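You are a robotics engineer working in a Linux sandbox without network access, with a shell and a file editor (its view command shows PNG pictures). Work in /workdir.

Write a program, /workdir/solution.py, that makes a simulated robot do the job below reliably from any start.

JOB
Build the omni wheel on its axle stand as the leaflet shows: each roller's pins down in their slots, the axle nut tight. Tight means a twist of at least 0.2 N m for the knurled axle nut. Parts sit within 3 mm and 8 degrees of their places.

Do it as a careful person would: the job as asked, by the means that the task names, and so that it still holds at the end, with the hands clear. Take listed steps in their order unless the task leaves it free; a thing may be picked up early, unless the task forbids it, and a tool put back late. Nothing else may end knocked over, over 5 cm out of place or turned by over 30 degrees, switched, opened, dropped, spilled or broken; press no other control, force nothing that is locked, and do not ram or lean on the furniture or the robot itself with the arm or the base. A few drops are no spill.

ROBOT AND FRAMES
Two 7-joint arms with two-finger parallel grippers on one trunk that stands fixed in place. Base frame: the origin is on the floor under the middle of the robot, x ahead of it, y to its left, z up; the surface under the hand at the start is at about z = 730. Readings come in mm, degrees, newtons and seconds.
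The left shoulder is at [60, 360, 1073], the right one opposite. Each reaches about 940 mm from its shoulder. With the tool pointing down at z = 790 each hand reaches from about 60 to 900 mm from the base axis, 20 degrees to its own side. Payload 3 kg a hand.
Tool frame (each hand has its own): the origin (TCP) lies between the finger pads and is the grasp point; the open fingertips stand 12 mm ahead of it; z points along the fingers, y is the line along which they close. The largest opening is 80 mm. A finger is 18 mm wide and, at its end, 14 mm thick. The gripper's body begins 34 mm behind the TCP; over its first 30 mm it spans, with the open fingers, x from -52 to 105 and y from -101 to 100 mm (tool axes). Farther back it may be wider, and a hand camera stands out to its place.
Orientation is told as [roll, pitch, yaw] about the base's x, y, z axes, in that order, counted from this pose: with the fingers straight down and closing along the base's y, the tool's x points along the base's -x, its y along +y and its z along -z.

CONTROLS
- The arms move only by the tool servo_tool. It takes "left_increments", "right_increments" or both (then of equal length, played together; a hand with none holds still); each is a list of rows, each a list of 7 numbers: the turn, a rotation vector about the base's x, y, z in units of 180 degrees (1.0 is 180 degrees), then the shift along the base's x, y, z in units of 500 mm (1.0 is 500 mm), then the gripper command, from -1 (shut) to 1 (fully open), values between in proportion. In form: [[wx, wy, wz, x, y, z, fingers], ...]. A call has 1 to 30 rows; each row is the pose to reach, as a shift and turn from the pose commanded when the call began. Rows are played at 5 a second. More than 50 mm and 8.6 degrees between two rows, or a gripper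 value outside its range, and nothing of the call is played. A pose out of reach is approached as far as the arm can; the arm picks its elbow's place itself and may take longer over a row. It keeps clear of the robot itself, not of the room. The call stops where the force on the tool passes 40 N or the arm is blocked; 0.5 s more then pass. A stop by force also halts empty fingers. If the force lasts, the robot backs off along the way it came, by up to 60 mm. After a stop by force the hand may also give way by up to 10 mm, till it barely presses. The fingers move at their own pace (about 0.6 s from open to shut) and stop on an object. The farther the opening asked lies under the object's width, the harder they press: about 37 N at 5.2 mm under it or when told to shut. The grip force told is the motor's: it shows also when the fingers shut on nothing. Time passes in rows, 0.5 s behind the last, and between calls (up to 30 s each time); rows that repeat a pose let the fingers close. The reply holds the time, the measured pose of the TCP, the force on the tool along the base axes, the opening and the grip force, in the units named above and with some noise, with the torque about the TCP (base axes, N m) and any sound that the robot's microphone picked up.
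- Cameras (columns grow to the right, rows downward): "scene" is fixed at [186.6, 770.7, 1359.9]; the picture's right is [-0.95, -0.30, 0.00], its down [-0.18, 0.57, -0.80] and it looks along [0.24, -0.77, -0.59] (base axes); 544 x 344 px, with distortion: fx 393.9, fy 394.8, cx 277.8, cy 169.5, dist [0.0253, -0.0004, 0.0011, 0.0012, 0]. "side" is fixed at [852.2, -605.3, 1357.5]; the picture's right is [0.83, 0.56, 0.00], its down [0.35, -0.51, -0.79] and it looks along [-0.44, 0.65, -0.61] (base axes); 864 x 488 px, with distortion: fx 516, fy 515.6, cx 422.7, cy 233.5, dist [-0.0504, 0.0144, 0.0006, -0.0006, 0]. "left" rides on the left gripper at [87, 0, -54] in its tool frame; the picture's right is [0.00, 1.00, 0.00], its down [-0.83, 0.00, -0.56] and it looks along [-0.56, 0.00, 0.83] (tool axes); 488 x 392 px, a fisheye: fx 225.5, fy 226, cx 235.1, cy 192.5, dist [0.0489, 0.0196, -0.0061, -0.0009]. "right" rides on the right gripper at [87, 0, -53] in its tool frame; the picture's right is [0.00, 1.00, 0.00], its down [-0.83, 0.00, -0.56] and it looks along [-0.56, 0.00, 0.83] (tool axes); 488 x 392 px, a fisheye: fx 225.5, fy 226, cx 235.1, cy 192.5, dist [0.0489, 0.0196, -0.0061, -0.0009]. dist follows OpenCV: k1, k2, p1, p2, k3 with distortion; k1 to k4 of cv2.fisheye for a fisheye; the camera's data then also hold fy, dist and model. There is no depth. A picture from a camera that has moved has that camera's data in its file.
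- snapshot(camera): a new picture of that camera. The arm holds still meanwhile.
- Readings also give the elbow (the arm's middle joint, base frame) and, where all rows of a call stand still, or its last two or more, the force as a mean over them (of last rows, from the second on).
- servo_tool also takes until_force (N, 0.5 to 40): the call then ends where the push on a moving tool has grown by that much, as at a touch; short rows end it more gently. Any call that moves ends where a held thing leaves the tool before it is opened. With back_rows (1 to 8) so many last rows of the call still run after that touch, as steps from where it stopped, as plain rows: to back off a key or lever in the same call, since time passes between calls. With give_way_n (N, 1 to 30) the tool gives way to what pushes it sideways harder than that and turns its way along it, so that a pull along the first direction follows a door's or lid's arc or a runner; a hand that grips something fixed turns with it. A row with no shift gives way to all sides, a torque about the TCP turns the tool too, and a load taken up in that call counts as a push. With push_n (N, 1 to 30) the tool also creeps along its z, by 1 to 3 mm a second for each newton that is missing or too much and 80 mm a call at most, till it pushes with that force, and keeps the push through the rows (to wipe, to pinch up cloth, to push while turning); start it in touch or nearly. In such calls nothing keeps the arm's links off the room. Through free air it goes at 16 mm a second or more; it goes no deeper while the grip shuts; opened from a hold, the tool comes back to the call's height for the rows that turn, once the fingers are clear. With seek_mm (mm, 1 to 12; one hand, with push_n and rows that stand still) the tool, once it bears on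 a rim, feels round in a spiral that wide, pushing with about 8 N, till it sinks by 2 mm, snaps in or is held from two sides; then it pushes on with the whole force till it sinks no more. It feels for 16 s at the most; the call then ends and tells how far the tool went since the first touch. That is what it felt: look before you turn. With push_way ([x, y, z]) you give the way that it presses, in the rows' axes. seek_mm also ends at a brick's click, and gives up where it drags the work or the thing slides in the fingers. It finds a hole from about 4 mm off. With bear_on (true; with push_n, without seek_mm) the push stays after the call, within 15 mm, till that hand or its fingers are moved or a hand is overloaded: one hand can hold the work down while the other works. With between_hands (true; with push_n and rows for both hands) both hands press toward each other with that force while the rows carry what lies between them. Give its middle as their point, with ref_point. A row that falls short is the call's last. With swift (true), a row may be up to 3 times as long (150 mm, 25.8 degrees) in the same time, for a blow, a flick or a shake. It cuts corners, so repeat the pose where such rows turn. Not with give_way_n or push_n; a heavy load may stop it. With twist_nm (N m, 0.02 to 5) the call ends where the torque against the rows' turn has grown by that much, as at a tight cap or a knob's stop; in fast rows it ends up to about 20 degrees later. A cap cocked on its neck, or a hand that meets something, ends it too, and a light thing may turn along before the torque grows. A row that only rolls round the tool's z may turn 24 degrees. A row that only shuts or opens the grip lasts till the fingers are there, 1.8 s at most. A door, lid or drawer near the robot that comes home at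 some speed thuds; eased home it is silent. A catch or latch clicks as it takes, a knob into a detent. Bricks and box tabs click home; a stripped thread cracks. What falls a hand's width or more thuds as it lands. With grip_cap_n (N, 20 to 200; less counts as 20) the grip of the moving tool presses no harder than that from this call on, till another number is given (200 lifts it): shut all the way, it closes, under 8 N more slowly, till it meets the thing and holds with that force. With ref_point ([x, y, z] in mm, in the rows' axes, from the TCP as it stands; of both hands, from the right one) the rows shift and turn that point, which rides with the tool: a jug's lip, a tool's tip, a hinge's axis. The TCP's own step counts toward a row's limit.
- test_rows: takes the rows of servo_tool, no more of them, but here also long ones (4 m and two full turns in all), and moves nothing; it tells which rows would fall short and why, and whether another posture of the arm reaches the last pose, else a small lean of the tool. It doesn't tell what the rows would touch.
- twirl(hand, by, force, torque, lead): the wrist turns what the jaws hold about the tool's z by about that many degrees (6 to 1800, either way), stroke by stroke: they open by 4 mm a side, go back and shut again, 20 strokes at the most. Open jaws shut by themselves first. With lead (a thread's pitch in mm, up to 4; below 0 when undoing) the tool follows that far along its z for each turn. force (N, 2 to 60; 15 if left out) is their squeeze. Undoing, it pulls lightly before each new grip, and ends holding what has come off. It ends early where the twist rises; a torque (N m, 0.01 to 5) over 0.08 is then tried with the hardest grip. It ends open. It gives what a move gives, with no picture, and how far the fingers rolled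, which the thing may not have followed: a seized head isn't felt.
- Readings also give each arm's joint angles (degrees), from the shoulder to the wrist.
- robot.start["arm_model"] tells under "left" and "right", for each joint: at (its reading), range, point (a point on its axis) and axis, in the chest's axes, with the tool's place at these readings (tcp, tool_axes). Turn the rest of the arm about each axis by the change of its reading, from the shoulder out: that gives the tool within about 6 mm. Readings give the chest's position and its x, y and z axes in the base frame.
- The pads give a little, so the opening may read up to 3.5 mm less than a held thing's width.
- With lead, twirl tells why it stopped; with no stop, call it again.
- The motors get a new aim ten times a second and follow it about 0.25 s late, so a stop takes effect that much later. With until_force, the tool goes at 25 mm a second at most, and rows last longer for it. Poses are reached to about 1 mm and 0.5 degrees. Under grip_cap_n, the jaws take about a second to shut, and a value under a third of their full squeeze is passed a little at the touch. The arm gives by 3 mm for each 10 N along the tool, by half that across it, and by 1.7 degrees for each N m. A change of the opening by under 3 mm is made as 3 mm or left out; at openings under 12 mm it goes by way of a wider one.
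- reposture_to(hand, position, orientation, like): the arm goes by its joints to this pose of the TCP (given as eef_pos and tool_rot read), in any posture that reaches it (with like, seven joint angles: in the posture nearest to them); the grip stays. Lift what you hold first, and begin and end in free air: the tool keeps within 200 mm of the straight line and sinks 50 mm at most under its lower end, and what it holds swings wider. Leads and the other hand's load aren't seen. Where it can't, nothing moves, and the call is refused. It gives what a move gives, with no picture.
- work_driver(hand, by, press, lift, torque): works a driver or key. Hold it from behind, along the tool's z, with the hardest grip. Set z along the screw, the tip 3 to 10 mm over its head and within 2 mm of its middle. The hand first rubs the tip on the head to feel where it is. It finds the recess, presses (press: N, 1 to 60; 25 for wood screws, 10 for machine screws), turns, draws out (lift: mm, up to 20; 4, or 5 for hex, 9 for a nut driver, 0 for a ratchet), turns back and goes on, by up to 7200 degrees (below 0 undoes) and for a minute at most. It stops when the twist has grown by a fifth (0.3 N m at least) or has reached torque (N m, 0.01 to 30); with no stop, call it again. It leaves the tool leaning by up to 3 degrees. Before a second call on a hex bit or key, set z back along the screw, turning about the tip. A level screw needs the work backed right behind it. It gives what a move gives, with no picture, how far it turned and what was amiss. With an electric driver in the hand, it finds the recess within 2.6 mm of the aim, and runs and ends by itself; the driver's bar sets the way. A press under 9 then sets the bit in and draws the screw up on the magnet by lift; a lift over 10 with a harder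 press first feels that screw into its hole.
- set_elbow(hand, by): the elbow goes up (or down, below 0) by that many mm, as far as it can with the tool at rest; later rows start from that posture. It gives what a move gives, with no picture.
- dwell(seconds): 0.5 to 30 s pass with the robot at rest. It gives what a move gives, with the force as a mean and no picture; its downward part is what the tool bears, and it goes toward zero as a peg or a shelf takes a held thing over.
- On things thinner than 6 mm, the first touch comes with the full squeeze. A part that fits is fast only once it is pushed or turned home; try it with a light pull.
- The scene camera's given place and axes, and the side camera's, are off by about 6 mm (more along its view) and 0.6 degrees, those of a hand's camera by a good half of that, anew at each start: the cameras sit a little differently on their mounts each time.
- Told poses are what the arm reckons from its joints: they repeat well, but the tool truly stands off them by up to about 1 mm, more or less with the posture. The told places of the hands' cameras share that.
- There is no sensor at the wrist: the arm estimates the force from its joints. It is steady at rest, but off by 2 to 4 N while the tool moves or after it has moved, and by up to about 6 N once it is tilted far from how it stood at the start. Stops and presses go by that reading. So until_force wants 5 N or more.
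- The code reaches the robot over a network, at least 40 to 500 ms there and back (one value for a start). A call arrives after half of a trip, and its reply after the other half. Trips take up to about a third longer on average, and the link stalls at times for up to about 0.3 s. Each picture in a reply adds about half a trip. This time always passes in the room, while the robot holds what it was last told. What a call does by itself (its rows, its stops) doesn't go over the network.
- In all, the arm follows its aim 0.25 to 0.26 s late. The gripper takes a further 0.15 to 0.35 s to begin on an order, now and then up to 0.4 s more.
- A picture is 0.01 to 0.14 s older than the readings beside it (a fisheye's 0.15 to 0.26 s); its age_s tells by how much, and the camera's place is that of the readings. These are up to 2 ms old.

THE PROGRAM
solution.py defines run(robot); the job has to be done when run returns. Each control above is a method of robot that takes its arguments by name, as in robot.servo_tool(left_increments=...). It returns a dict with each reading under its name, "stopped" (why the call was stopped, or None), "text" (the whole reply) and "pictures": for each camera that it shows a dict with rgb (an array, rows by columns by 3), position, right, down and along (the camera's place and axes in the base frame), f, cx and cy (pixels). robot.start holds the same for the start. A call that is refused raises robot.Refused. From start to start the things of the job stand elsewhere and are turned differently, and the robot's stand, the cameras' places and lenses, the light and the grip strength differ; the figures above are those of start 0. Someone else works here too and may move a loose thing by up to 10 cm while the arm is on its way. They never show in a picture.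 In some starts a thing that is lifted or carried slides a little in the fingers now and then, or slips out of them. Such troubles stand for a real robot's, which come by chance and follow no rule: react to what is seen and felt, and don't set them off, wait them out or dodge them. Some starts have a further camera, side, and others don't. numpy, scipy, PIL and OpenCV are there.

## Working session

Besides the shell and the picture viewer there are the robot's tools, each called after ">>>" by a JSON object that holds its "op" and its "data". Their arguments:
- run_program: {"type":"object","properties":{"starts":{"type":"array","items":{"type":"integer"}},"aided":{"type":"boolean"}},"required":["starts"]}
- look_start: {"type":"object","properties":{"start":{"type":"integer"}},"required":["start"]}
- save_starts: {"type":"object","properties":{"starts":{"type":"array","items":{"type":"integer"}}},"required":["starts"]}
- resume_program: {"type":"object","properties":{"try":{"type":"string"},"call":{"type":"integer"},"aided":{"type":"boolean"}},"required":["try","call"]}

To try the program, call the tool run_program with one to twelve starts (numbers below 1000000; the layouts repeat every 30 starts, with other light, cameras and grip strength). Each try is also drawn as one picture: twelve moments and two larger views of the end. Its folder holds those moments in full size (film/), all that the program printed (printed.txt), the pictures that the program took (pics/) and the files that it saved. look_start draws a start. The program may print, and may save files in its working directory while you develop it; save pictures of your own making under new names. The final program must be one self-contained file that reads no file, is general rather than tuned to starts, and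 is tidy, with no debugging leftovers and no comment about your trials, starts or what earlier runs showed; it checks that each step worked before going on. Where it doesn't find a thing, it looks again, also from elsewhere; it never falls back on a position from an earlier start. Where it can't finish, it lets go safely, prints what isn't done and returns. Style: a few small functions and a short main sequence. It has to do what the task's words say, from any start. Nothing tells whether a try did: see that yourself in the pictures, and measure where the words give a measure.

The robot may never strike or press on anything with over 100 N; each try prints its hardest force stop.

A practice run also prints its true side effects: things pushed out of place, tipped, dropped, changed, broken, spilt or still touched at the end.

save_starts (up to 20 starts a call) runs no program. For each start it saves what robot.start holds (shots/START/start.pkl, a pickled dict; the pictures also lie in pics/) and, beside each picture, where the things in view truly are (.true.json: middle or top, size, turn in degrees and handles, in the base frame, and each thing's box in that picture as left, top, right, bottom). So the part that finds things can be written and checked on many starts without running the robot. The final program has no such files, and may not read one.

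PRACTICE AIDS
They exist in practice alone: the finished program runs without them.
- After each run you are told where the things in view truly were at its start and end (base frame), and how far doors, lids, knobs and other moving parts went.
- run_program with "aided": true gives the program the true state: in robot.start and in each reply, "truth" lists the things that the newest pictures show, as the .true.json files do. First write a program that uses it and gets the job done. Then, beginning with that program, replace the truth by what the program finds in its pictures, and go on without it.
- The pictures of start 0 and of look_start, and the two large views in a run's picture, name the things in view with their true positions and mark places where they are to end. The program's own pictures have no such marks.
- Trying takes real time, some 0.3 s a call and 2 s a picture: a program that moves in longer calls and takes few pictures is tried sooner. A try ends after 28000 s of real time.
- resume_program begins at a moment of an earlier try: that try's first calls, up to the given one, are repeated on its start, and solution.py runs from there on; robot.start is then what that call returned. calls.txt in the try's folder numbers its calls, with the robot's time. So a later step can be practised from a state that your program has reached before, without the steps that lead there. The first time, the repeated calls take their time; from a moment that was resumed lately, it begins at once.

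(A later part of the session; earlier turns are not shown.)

```bash
cd /workdir && ls && ls src runs && cat src/a_geom.py src/b_shapes.py src/c_view.py
```

```text
base.py
exp.py
exp_full.py
fitdim.py
geo.py
mont.py
pics
runs
shots
show.py
solution.py
src
start0
tab.py
v
runs:
002_start1
004_start0
005_start6
006_start6
007_start6
008_start0
009_start6
010_start6
011_start10
011_start21
011_start22
011_start23
011_start6
011_start7

src:
a_geom.py
b_shapes.py
c_view.py
x_arm.py
x_util.py
"""Builds the omni wheel: carrier, four rollers, double carrier, four rollers, cover, nut.

Poses are 4 x 4 matrices in mm. A hand's own frame has z up when the fingers point down, the
fingers closing along y and the camera on the -x side. Every part is measured by fitting the
edges of its model to the pictures of a hand camera, where it lies, in the fingers and in place.
"""
import cv2
import numpy as np
from numpy.linalg import inv, norm
from scipy.spatial.transform import Rotation

TABLE, BOARD = 730.0, 742.0     # heights of the two surfaces
TIP = 12.0                      # the fingertips stand this far under the TCP


class Failed(Exception):
    """A step can't be finished."""


# ---------------------------------------------------------------- geometry

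def pose(at=(0, 0, 0), yaw=0.0, pitch=0.0, roll=0.0):
    T = np.eye(4)
    T[:3, :3] = Rotation.from_euler("xyz", [roll, pitch, yaw], degrees=True).as_matrix()
    T[:3, 3] = at
    return T


def nudged(T, shift=(0, 0, 0), turn=(0, 0, 0)):
    """T shifted, and turned about its own origin, in the axes that it is given in."""
    T = T.copy()
    T[:3, :3] = Rotation.from_rotvec(turn, degrees=True).as_matrix() @ T[:3, :3]
    T[:3, 3] += shift
    return T


def raised(T, by):
    return nudged(T, (0, 0, by))


def between(A, B):
    """The shift and the turn (degrees) that take A to B, as six numbers."""
    return np.r_[B[:3, 3] - A[:3, 3], Rotation.from_matrix(B[:3, :3] @ A[:3, :3].T).as_rotvec(degrees=True)]


def carry(T, points):
    return points @ T[:3, :3].T + T[:3, 3]


def unit(v):
    return v / (norm(v, axis=-1, keepdims=True) + 1e-9)


def heading(v):
    return np.degrees(np.arctan2(v[1], v[0]))


def tilt(T):
    return np.degrees(np.arccos(np.clip(T[2, 2], -1, 1)))


def wrap(angle, period=360.0):
    return (angle + period / 2) % period - period / 2


# ---------------------------------------------------------------- models of the parts

def circle(radius):
    a = np.linspace(0, 2 * np.pi, max(14, int(3 * radius)), endpoint=False)
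    return radius * np.c_[np.cos(a), np.sin(a)]


def box(x0, x1, y0, y1):
    return np.array([(x0, y0), (x1, y0), (x1, y1), (x0, y1)], float)


def spokes(yaw, slots=False):
    """A plate's outline: four stepped notches, the first of them towards yaw."""
    side = [(15.5, 10), (28.6, 10), (28.6, 16.75)]
    if slots:
        side += [(37.15, 16.75), (37.15, 22.1), (41.85, 22.1), (41.85, 16.75)]
    a = np.radians(np.linspace(20.1, 69.9, 20))
    quarter = np.vstack([side, 48.72 * np.c_[np.cos(a), np.sin(a)], np.array(side)[::-1, ::-1]])
    return np.vstack([quarter @ pose(yaw=yaw + 90 * k)[:2, :2].T for k in range(4)])


def is_corner(before, point, after):
    return unit(point - before) @ unit(after - point) < 0.8


class Shape:
    """A solid of prisms (outlines, bottom, top) and a turned profile (radius, z), with its edges."""

    def __init__(self, prisms=(), profile=(), lines=()):
        self.layers, self.profile, lines = [], np.array(profile, float), list(lines)
        for rings, bottom, top in prisms:
            mask = np.zeros((1024, 1024), np.uint8)
            cv2.fillPoly(mask, [np.int32((ring * 4 + 512) * 16) for ring in rings], 1, shift=4)
            self.layers.append((mask > 0, bottom, top))
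            for ring in rings:
                for before, a, b in zip(np.roll(ring, 1, 0), ring, np.roll(ring, -1, 0)):
                    lines += [((*a, z), (*b, z)) for z in (bottom, top)]
                    if is_corner(before, a, b):
                        lines.append(((*a, bottom), (*a, top)))
        for before, (r, z), after in zip(self.profile, self.profile[1:], self.profile[2:]):
            if is_corner(before, np.array([r, z]), after):
                lines += [((*a, z), (*b, z)) for a, b in zip(circle(r), np.roll(circle(r), 1, 0))]
        points, ways = [], []
        for a, b in np.array(lines, float):
            n = max(1, round(norm(b - a) / 2))
            points += [a + (b - a) * (k + 0.5) / n for k in range(n)]
            ways += [unit(b - a)] * n
        points, ways = np.array(points), np.array(ways)
        u = unit(np.cross(ways, (1e-4, 0, 1)))
        around = [u * np.cos(a) + np.cross(ways, u) * np.sin(a) for a in np.radians(np.arange(22.5, 360, 45))]
        crease = sum(self.contains(points + 0.9 * way).astype(int) for way in around) != 4
        self.points, self.ways = points[crease], ways[crease]

    def contains(self, points):
        x, y, z = np.moveaxis(points, -1, 0)
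        inside = np.zeros(z.shape, bool)
        col, row = (np.clip(v * 4 + 512.5, 0, 1023).astype(int) for v in (x, y))
        for mask, bottom, top in self.layers:
            inside |= mask[row, col] & (z > bottom) & (z <= top)
        if len(self.profile):
            inside |= np.hypot(x, y) < np.interp(z, self.profile[:, 1], self.profile[:, 0], 0, 0) - 0.1
        return inside

    def hides(self, points, eye):
        steps = np.geomspace(1.2, 100, 50)[:, None]
        return self.contains(points[:, None] + unit(eye - points)[:, None] * steps).any(1)

    def edges(self, eye):
        """Points on the creases and silhouettes that are seen from eye, and their directions."""
        points, ways = [self.points], [self.ways]
        for (r0, z0), (r1, z1) in zip(self.profile, self.profile[1:]):
            if z1 - z0 < 1:
                continue
            slope = (r1 - r0) / (z1 - z0)
            z = np.arange(z0 + 0.5, z1, 1.0)
            r = r0 + slope * (z - z0)
            cos = (r + slope * (eye[2] - z)) / (np.hypot(*eye[:2]) + 1e-9)
            r, z, cos = (v[abs(cos) < 1] for v in (r, z, cos))
            for side in (-1, 1):
                a = np.radians(heading(eye)) + side * np.arccos(cos)
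                points.append(np.c_[r * np.cos(a), r * np.sin(a), z])
                ways.append(np.c_[slope * np.cos(a), slope * np.sin(a), np.ones(len(a))])
        points, ways = np.vstack(points), np.vstack(ways)
        seen = ~self.hides(points, eye)
        return points[seen], ways[seen]


HOLE, SHAFT = box(-6.37, 6.37, -6.37, 6.37), box(-6, 6, -6, 6)
BARREL = [(10.15 - 2.65 * (z / 16) ** 2, z) for z in range(-16, 17, 2)]
STAND = Shape([([SHAFT], 22, 68)],
              [(0, 0), (42, 0), (42, 12), (13.9, 12), (13.9, 22), (4, 22), (4, 86), (0, 86)],
              [((*corner, 68), (*corner * 0.77, 71)) for corner in SHAFT])
CARRIER = Shape([([spokes(0), HOLE], 0, 8.7), ([spokes(0, True), HOLE], 8.7, 13.9)])
DOUBLE = Shape([([spokes(0), HOLE], 0, 6.9), ([spokes(45), HOLE], 6.9, 15.6), ([spokes(45, True), HOLE], 15.6, 20.8)])
COVER = Shape([([spokes(45), HOLE], 0, 6.8), ([circle(14), HOLE], 6.8, 15.8)])
NUT = Shape(profile=[(0, -7.5), (8, -7.5), (8, -2.5), (12.8, -2.5), (12.8, 7.5), (0, 7.5)],
            lines=[((*a, z), (*b, z)) for z in (-7.5, 7.5) for a, b in zip(circle(4.3), np.roll(circle(4.3), 1, 0))])
ROLLER = Shape(profile=[(0, -21.5), (1.9, -21.5), (1.9, -16), *BARREL, (1.9, 16), (1.9, 21.5), (0, 21.5)])


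# ---------------------------------------------------------------- measuring in pictures

class View:
    """A picture of a hand's camera, with the hand's pose and opening at that moment."""

    def __init__(self, picture, hand, gap, mount):
        self.picture, self.hand, self.gap, self.mount = picture, hand, gap, mount
        self.rgb = cv2.GaussianBlur(picture["rgb"].astype(np.float32), (0, 0), 0.6)
        self.told = np.eye(4)
        self.told[:3] = np.array([picture[k] for k in ("right", "down", "along", "position")]).T

    def camera(self):
        return self.told @ self.mount

    def project(self, points, camera=None):
        """Pixels of points in the base frame, by the fisheye model."""
        q = carry(inv(self.camera() if camera is None else camera), points)
        p, r = self.picture, np.hypot(q[..., 0], q[..., 1]) + 1e-9
        a = np.arctan2(r, q[..., 2])
        scale = a * np.polyval([*p["dist"][::-1], 1], np.minimum(a * a, 2)) / r
        return np.stack([p["f"] * q[..., 0] * scale + p["cx"], p["fy"] * q[..., 1] * scale + p["cy"]], -1)

    def shows(self, points):
        """Which points lie in the picture and aren't hidden by the hand."""
        camera, pixels = self.camera(), self.project(points)
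        shown = ((pixels > 4) & (pixels < np.array(self.rgb.shape[1::-1]) - 5)).all(-1)
        shown &= unit(points - camera[:3, 3]) @ camera[:3, 2] > 0.52
        eye = carry(inv(self.hand), camera[:3, 3])
        rays = carry(inv(self.hand), points) - eye
        for x in (-9.5, -3, 3, 9.5):
            share = (x - eye[0]) / np.maximum(rays[..., 0], 1e-6)
            y, z = abs(eye[1] + share * rays[..., 1]) - self.gap / 2, eye[2] + share * rays[..., 2]
            finger = (z > -TIP - 1) & (y > -1) & (y < 15 + np.maximum(0, z - 3))
            shown &= ~((share < 1) & (finger | (z > 24)))
        return shown

    def sample(self, pixels):
        return cv2.remap(self.rgb, pixels.astype(np.float32), None, cv2.INTER_CUBIC)

    def match(self, shape, T, reach, screens=()):
        """For each visible edge point: the point, its normal, the picture's edge near it, and its strength."""
        eye = self.camera()[:3, 3]
        points, ways = shape.edges(carry(inv(T), eye))
        shown = self.shows(carry(T, points))
        for other, place in screens:
            shown &= ~other.hides(carry(inv(place) @ T, points), carry(inv(place), eye))
        points, ways = points[shown], ways[shown]
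        pixels = self.project(carry(T, points))
        along = unit(self.project(carry(T, points + 0.1 * ways)) - pixels)
        normals = along[:, ::-1] * (1, -1)
        if not len(points):
            return points, normals, pixels, np.zeros(0)
        steps = np.arange(-reach - 1, reach + 1.1, 0.5)
        line = pixels[:, None] + normals[:, None] * steps[:, None]
        left, middle, right = (self.sample(line + side * along[:, None]) for side in (-1, 0, 1))
        mean = (left + middle + right) / 3
        slope = norm(mean[:, 2:] - mean[:, :-2], axis=2)
        before, at, after = slope[:, :-2], slope[:, 1:-1], slope[:, 2:]
        strength = ((at > before) & (at >= after)) * np.maximum(0, at - norm(right - left, axis=2)[:, 2:-2] / 2)
        places = steps[2:-2] + 0.25 * (before - after) / np.minimum(before - 2 * at + after, -1e-6)
        best = np.arange(len(points)), (strength * np.exp(-1.5 * (steps[2:-2] / reach) ** 2)).argmax(1)
        return points, normals, pixels + np.clip(places[best], -reach, reach)[:, None] * normals, strength[best]


def agreement(views, shape, T, screens=()):
    """The share of the model's visible edges that the pictures show in their place."""
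    hits = []
    for view in views:
        points, _, found, strength = view.match(shape, T, 2.5, screens)
        hits += list((norm(view.project(carry(T, points)) - found, axis=1) < 0.9) * np.clip(strength / 3 - 0.5, 0, 1))
    return float(np.sum(hits) / max(len(hits), 25))


def fit(views, shape, start, spread, reaches=(7, 5, 3, 2, 2), screens=(), calibrate=False):
    """The pose near start at which the shape's edges lie on the pictures' edges.

    spread tells how far the pose may be off (three shifts, three turns). With calibrate, the
    camera's seat on the hand is corrected along with it.
    """
    T, mount = start, views[0].mount
    n = 12 if calibrate else 6
    prior = 1 / np.r_[spread, 4, 4, 4, 0.5, 0.5, 0.5][:n] ** 2

    def misfit(step):
        step = np.r_[step, np.zeros(12 - n)]
        place, seat = nudged(T, step[:3], step[3:6]), nudged(mount, step[6:9], step[9:])
        return np.concatenate([((view.project(carry(place, points), view.told @ seat) - found) * normals).sum(1)
                               for view, (points, normals, found, _) in zip(views, matches)])

    for reach in reaches:
        matches = [view.match(shape, T, reach, screens) for view in views]
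        trust = np.clip((np.concatenate([m[3] for m in matches]) - 2) / 12, 0, 1) * (2 / reach) ** 2
        step, error = np.zeros(n), misfit(np.zeros(n))
        J = np.array([misfit(1e-3 * way) - error for way in np.eye(n)]).T / 1e-3
        drift = np.r_[between(start, T), between(np.eye(4), mount)][:n]
        for width in np.geomspace(reach, reach / 3, 6):
            weight = trust / (1 + ((error + J @ step) / width) ** 2) ** 2
            step = -np.linalg.solve(J.T @ (J * weight[:, None]) + np.diag(prior), J.T @ (weight * error) + prior * drift)
        T = nudged(T, step[:3], step[3:6])
        if calibrate:
            mount[:] = nudged(mount, step[6:9], step[9:])
    return T
```

```bash
cd /workdir && cat src/x_arm.py src/x_util.py exp_full.py && cat show.py tab.py geo.py
```

```text
import pickle
LOG=[]
def S(T):
    e=Rotation.from_matrix(T[:3,:3]).as_euler('xyz',degrees=True)
    return f"[{T[0,3]:.2f} {T[1,3]:.2f} {T[2,3]:.2f} | r{e[0]:.1f} p{e[1]:.1f} y{e[2]:.1f}]"
def SA(T):
    return f"[{T[0,3]:.2f} {T[1,3]:.2f} {T[2,3]:.2f} | tilt {tilt(T):.1f} head {heading(T[:3,2]):.1f}]"
class Arm:
    def __init__(self, robot, name):
        self.robot, self.name = robot, name
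        self.side = 1 if name == "left" else -1
        self.shoulder = np.array([60,360.*self.side])
        self.mount = np.eye(4)
        self.read(robot.start)
        self.aim, self.opening = self.at, self.gap
    def read(self, reply):
        self.reply=reply
        roll, pitch, yaw = reply[self.name + "_tool_rot"]
        self.at = pose(reply[self.name + "_eef_pos"], yaw, pitch, roll)
        self.gap = reply[self.name + "_finger_gap"]
        self.force = np.array(reply[self.name + "_ft_force"])
    def st(self): return f"{S(self.at)} err {between(self.aim,self.at).round(1)} F {self.force} Tz {self.reply[self.name+'_torque'][2]} gap {self.gap} gf {self.reply[self.name+'_grasp_force']} t {self.reply['time_s']}"+self.extra()
    def extra(self):
        return ' '.join(' !'+l for l in self.reply['text'].split('\n') if not l.startswith(('left_','right_','time_s','chest','stop')) and 'joints allow' not in l)
    def angles(self, T):
        roll, pitch, yaw = Rotation.from_matrix(T[:3, :3]).as_euler("xyz", degrees=True)
        middle = heading(T[:2, 3] - self.shoulder) - 45 * self.side
        return np.array([middle + wrap(yaw - middle), pitch, roll])
    def play(self, poses, **options):
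        rows = []
        for T in poses:
            step = between(self.aim, T)
            rows.append([float(v) for v in (*step[3:] / 180, *step[:3] / 500, min(self.opening / 40 - 1,1))])
        reply = self.robot.servo_tool(**{self.name + "_increments": rows}, **options)
        self.read(reply)
        self.aim = poses[-1]
        if reply["stopped"] or norm(between(self.aim,self.at)[:3])>8 or 'push_n' in options:
            print('   STOP',str(reply['stopped'])[:90],self.st())
            self.aim=self.at
        return reply["stopped"]
    def move(self, T, speed=200.0, hold=0, **options):
        a, b = np.r_[self.aim[:3, 3], self.angles(self.aim)], np.r_[T[:3, 3], self.angles(T)]
        n = int(max(norm((b - a)[:3]) * 5 / speed, norm((b - a)[3:]) / 7.5)) + 1
        poses = [pose(v[:3], *v[3:]) for v in np.linspace(a, b, n + 1)[1:]] + [T] * hold
        for k in range(0, len(poses), 23):
            stopped = self.play(poses[k:k + 23], **options)
            if stopped: return stopped
    def fingers(self, opening, **options):
        self.opening = opening
        self.play([self.aim] * 2, **options)
    def look(self,tag=''):
        r=self.robot.snapshot(camera=self.name); self.truth=r.get('truth')
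        LOG.append(dict(tag=tag,pic=r['pictures'][self.name],hand=self.at,gap=self.gap,mount=self.mount,truth=self.truth))
        return View(r["pictures"][self.name], self.at, self.gap, self.mount)
    def tr(self,name,near=None):
        return [(t['centre'],t['yaw'],t['tilt']) for t in self.truth or [] if t['name']==name and (near is None or norm(np.array(t['centre'][:2])-near[:2,3])<25)]
def run(robot):
    try: main(robot)
    finally: pickle.dump(LOG,open('views.pkl','wb'))
FLAT=(5,5,2,1,1,10)
FREE=(5,5,5,10,10,10)
def settle(A,T,tol=.3,n=4):
    for k in range(n):
        e=between(A.at,T)
        if norm(e[:2])<tol: break
        A.move(nudged(A.aim,(.7*e[0],.7*e[1],0)))
    print('   settle',k,between(T,A.at).round(2))
def inhand(A,shape,G,spread=(3,1,3,3,3,3),tag=''):
    v=A.look('held '+tag);T=fit([v],shape,A.at@G,spread)
    print('  held',S(inv(A.at)@T) if shape is not ROLLER else SA(inv(A.at)@T),round(agreement([v],shape,T),2),'gap',A.gap)
    return inv(A.at)@T
def measure(A,shape,T,yaw,h,spread=FLAT,off=35):
    A.move(pose(T[:3,3],yaw)@pose((off,0,h)),hold=1);v=A.look('m');T=fit([v],shape,T,spread)
    print('  seen',S(T) if shape is not ROLLER else SA(T),round(agreement([v],shape,T),2));return T
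def yaw_of(T): return heading(T[:3,0])
def over(A,T,z=880):
    A.move(raised(A.aim,z-A.aim[2,3]));A.move(raised(T,z-T[2,3]))
def plate(A,shape,T,stand,notch,top,depth,seat,width=31):
    y=wrap(yaw_of(T)+notch,90);H=pose(T[:3,3]+(0,0,top-depth+TIP),y)
    A.opening=42;A.move(raised(H,depth+12));A.move(raised(H,depth+3),40);settle(A,raised(H,depth+3),.5)
    A.move(raised(A.aim,-depth-3),15,until_force=8);print(A.st());A.fingers(0);print('grip',A.st())
    G=inv(A.at)@T;A.move(raised(A.aim,30),60);G=inhand(A,shape,G)
    ys=yaw_of(stand)+90*round((yaw_of(T)-y-yaw_of(stand))/90)
    goal=lambda z: pose(stand[:3,3]+(0,0,z),ys)@inv(G)
    over(A,goal(100),goal(100)[2,3]);G=inhand(A,shape,G);A.move(goal(89),40);settle(A,goal(89),.5)
    A.move(raised(A.aim,-28),12,until_force=7);print(A.st())
    z=max(goal(seat)[2,3],stand[2,3]+86-32)
    A.move(raised(A.aim,z-A.aim[2,3]),15,until_force=7);print(A.st());A.look('down')
    A.fingers(38);print('open',A.st());A.move(raised(A.aim,860-A.aim[2,3]),80)
def roller(A,c,ry,C,top,k):
    T=pose(c,ry,90);over(A,pose(c,ry-90),860);A.opening=60
    T=measure(A,ROLLER,T,ry-90,35,(3,3,2,2,2,3),20)
    H=pose(T[:3,3]+(0,0,3+TIP),heading(T[:3,2])-90);A.opening=39
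    A.move(raised(H,10));A.move(raised(H,0),10,until_force=6);print('at',A.st());
    A.fingers(0);print('grip',A.st());G=inv(A.at)@T;A.move(raised(A.aim,30),40);G=inhand(A,ROLLER,G)
    P=C@pose(yaw=k)@pose((39.5,0,top-3));y=wrap(yaw_of(P)+45,180)-45
    H=pose(P[:3,3]+(0,0,3+TIP),y);over(A,H,865);A.move(raised(H,25));G=inhand(A,ROLLER,G)
    H=H@pose((-G[0,3],-G[1,3],0));A.move(raised(H,12),30);settle(A,raised(H,12));
    A.move(raised(A.aim,-12),8,until_force=6);print('down',between(H,A.at).round(1),A.st());A.fingers(38);print('open',A.st())
    A.move(raised(A.aim,20),40);v=A.look('after');T=fit([v],ROLLER,P@pose(roll=90),FREE,screens=[(CARRIER if top<15 else DOUBLE,C)]);print('roller',SA(inv(P)@T),A.tr('rubber roller',P),S(P))
def main(robot):
    L=Arm(robot,'left');R=Arm(robot,'right')
    R.move(pose((300,-560,1050)))
    T=pose((383,133,742),3);over(L,pose(T[:3,3]),900);vs=[]
    for y,h in((-130,50),(-50,90),(30,45)):
        L.move(pose(T[:3,3],y)@pose((35,0,h+14)),hold=1);vs.append(L.look('cal'))
    T=fit(vs,CARRIER,T,FLAT,(9,7,5,3,2,2),calibrate=True);print(S(T),between(np.eye(4),L.mount).round(2),agreement(vs,CARRIER,T))
    St=pose((437,3,742),120);over(L,pose(St[:3,3]));vs=[]
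    for y in(-60,-15,20):
        L.move(pose(St[:3,3],y)@pose((10,0,100)),hold=1);vs.append(L.look('stand'))
    St=fit(vs,STAND,St,FLAT);print(S(St),agreement(vs,STAND,St))
    over(L,pose(T[:3,3]))
    plate(L,CARRIER,T,St,0,14,9,22)
    C=measure(L,CARRIER,raised(St,22),0,85)
    for k in range(4):
        roller(L,(453+1.4*k,-167-42*k,753),2,C,13.9,90*k)
    T=pose((620,236,742),178);over(L,pose(T[:3,3]));T=measure(L,DOUBLE,T,0,65)
    St=raised(C,-22)
    plate(L,DOUBLE,T,St,45,20.8,10,35.9)
    C=measure(L,DOUBLE,raised(St,35.9),0,75,off=20)
    for k in range(4):
        roller(L,(553+1.4*k,-164-42*k,753),2,C,20.8,45+90*k)
    T=pose((475,275,742),50);over(L,pose(T[:3,3]));T=measure(L,COVER,T,0,65)
    plate(L,COVER,T,St,45,15.8,7.5,56.7)
    C=measure(L,COVER,raised(St,56.7),0,60,off=20)
import sys,pickle,cv2
from mont import mont
run=sys.argv[1];import glob
D=pickle.load(open(glob.glob(f'runs/{run}_*/views.pkl')[0],'rb'))
if len(sys.argv)<3: print(' '.join(f"{i}:{d['tag']}" for i,d in enumerate(D)));sys.exit()
idx=eval(sys.argv[2]);y0,y1,x0,x1=eval(sys.argv[3]) if len(sys.argv)>3 else (0,392,0,488);sc=float(sys.argv[4]) if len(sys.argv)>4 else 1
ims=[]
for i in idx:
    im=cv2.resize(D[i]['pic']['rgb'][y0:y1,x0:x1,::-1],None,fx=sc,fy=sc,interpolation=cv2.INTER_CUBIC);cv2.putText(im,f"{i} {D[i]['tag']}",(4,16),0,.55,(0,255,255),1);ims.append(im)
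mont(ims,'v/a.jpg',min(len(ims),max(1,int(1960//ims[0].shape[1]))))
import json,glob,pickle
for s in range(30):
    T={}
    for f in glob.glob(f'shots/{s}/pics/*.true.json'):
        for t in json.load(open(f))['things']:
            T[(t['name'],tuple(t.get('centre',[0])))]=t
    d=pickle.load(open(f'shots/{s}/start.pkl','rb'))
    print('== start',s,d['left_eef_pos'],d['right_eef_pos'],list(d['pictures'])[3:], d['pictures']['left']['f'],d['pictures']['left']['rgb'].shape)
    rs=[]
    I=lambda v:[int(x) for x in v]
    o=[]
    for (n,c),t in sorted(T.items()):
        if 'size' not in t: o.append(str({k:v for k,v in t.items() if k!='box'})); continue
        if n=='rubber roller': rs.append((I(t['centre']),t['yaw'],t['tilt'])); sz=t['size']
        else: o.append(f"{n[:14]} {I(t['centre'])} {I(t['size']) if s<3 or n not in ('axle stand','double carrier','roller carrier','spoked cover','knurled axle nut','omni wheel leaflet','blue project board') or I(t['size']) not in ([84,84,86],[640,320,26],[97,97,21],[26,26,15],[420,193,265],[92,92,14],[97,97,16]) else ''} y{t['yaw']:.0f} t{t['tilt']}")
    print('  ','; '.join(o))
    print('   rollers',len(rs),sz,rs[0],rs[-1])
import numpy as np, cv2, pickle
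from scipy.spatial.transform import Rotation as Rot
def camera(pic,m=np.zeros(6)):
    A=np.array([pic['right'],pic['down'],pic['along']]).T
    return pic['position']+A@m[:3], A@Rot.from_rotvec(m[3:]).as_matrix()
def project(pic,P,m=np.zeros(6)):
    c,A=camera(pic,m); q=(P-c)@A
    r=np.hypot(q[...,0],q[...,1])+1e-9; t=np.arctan2(r,q[...,2]); k=pic['dist']; t2=t*t
    s=t*(1+t2*(k[0]+t2*(k[1]+t2*(k[2]+t2*k[3]))))/r
    return np.stack([pic['f']*q[...,0]*s+pic['cx'],pic['fy']*q[...,1]*s+pic['cy']],-1)
def ortho(pic,c,u,v,half,res,m=np.zeros(6),grid=10):
    a=np.arange(-half*res,half*res+1)/res
    P=np.array(c)+a[None,:,None]*np.array(u)-a[:,None,None]*np.array(v)
    uv=project(pic,P,m).astype(np.float32)
    im=cv2.remap(np.ascontiguousarray(pic['rgb'][...,::-1]),uv[...,0],uv[...,1],cv2.INTER_CUBIC)
    if grid:
        for i,x in enumerate(a):
            if abs(x/grid-round(x/grid))<1e-6:
                im[i,::4]=(0,0,255) if x==0 else (255,0,255); im[::4,i]=(0,0,255) if x==0 else (255,0,255)
    return im
def ax(y): y=np.radians(y); return np.array([np.cos(y),np.sin(y),0]),np.array([-np.sin(y),np.cos(y),0])
```

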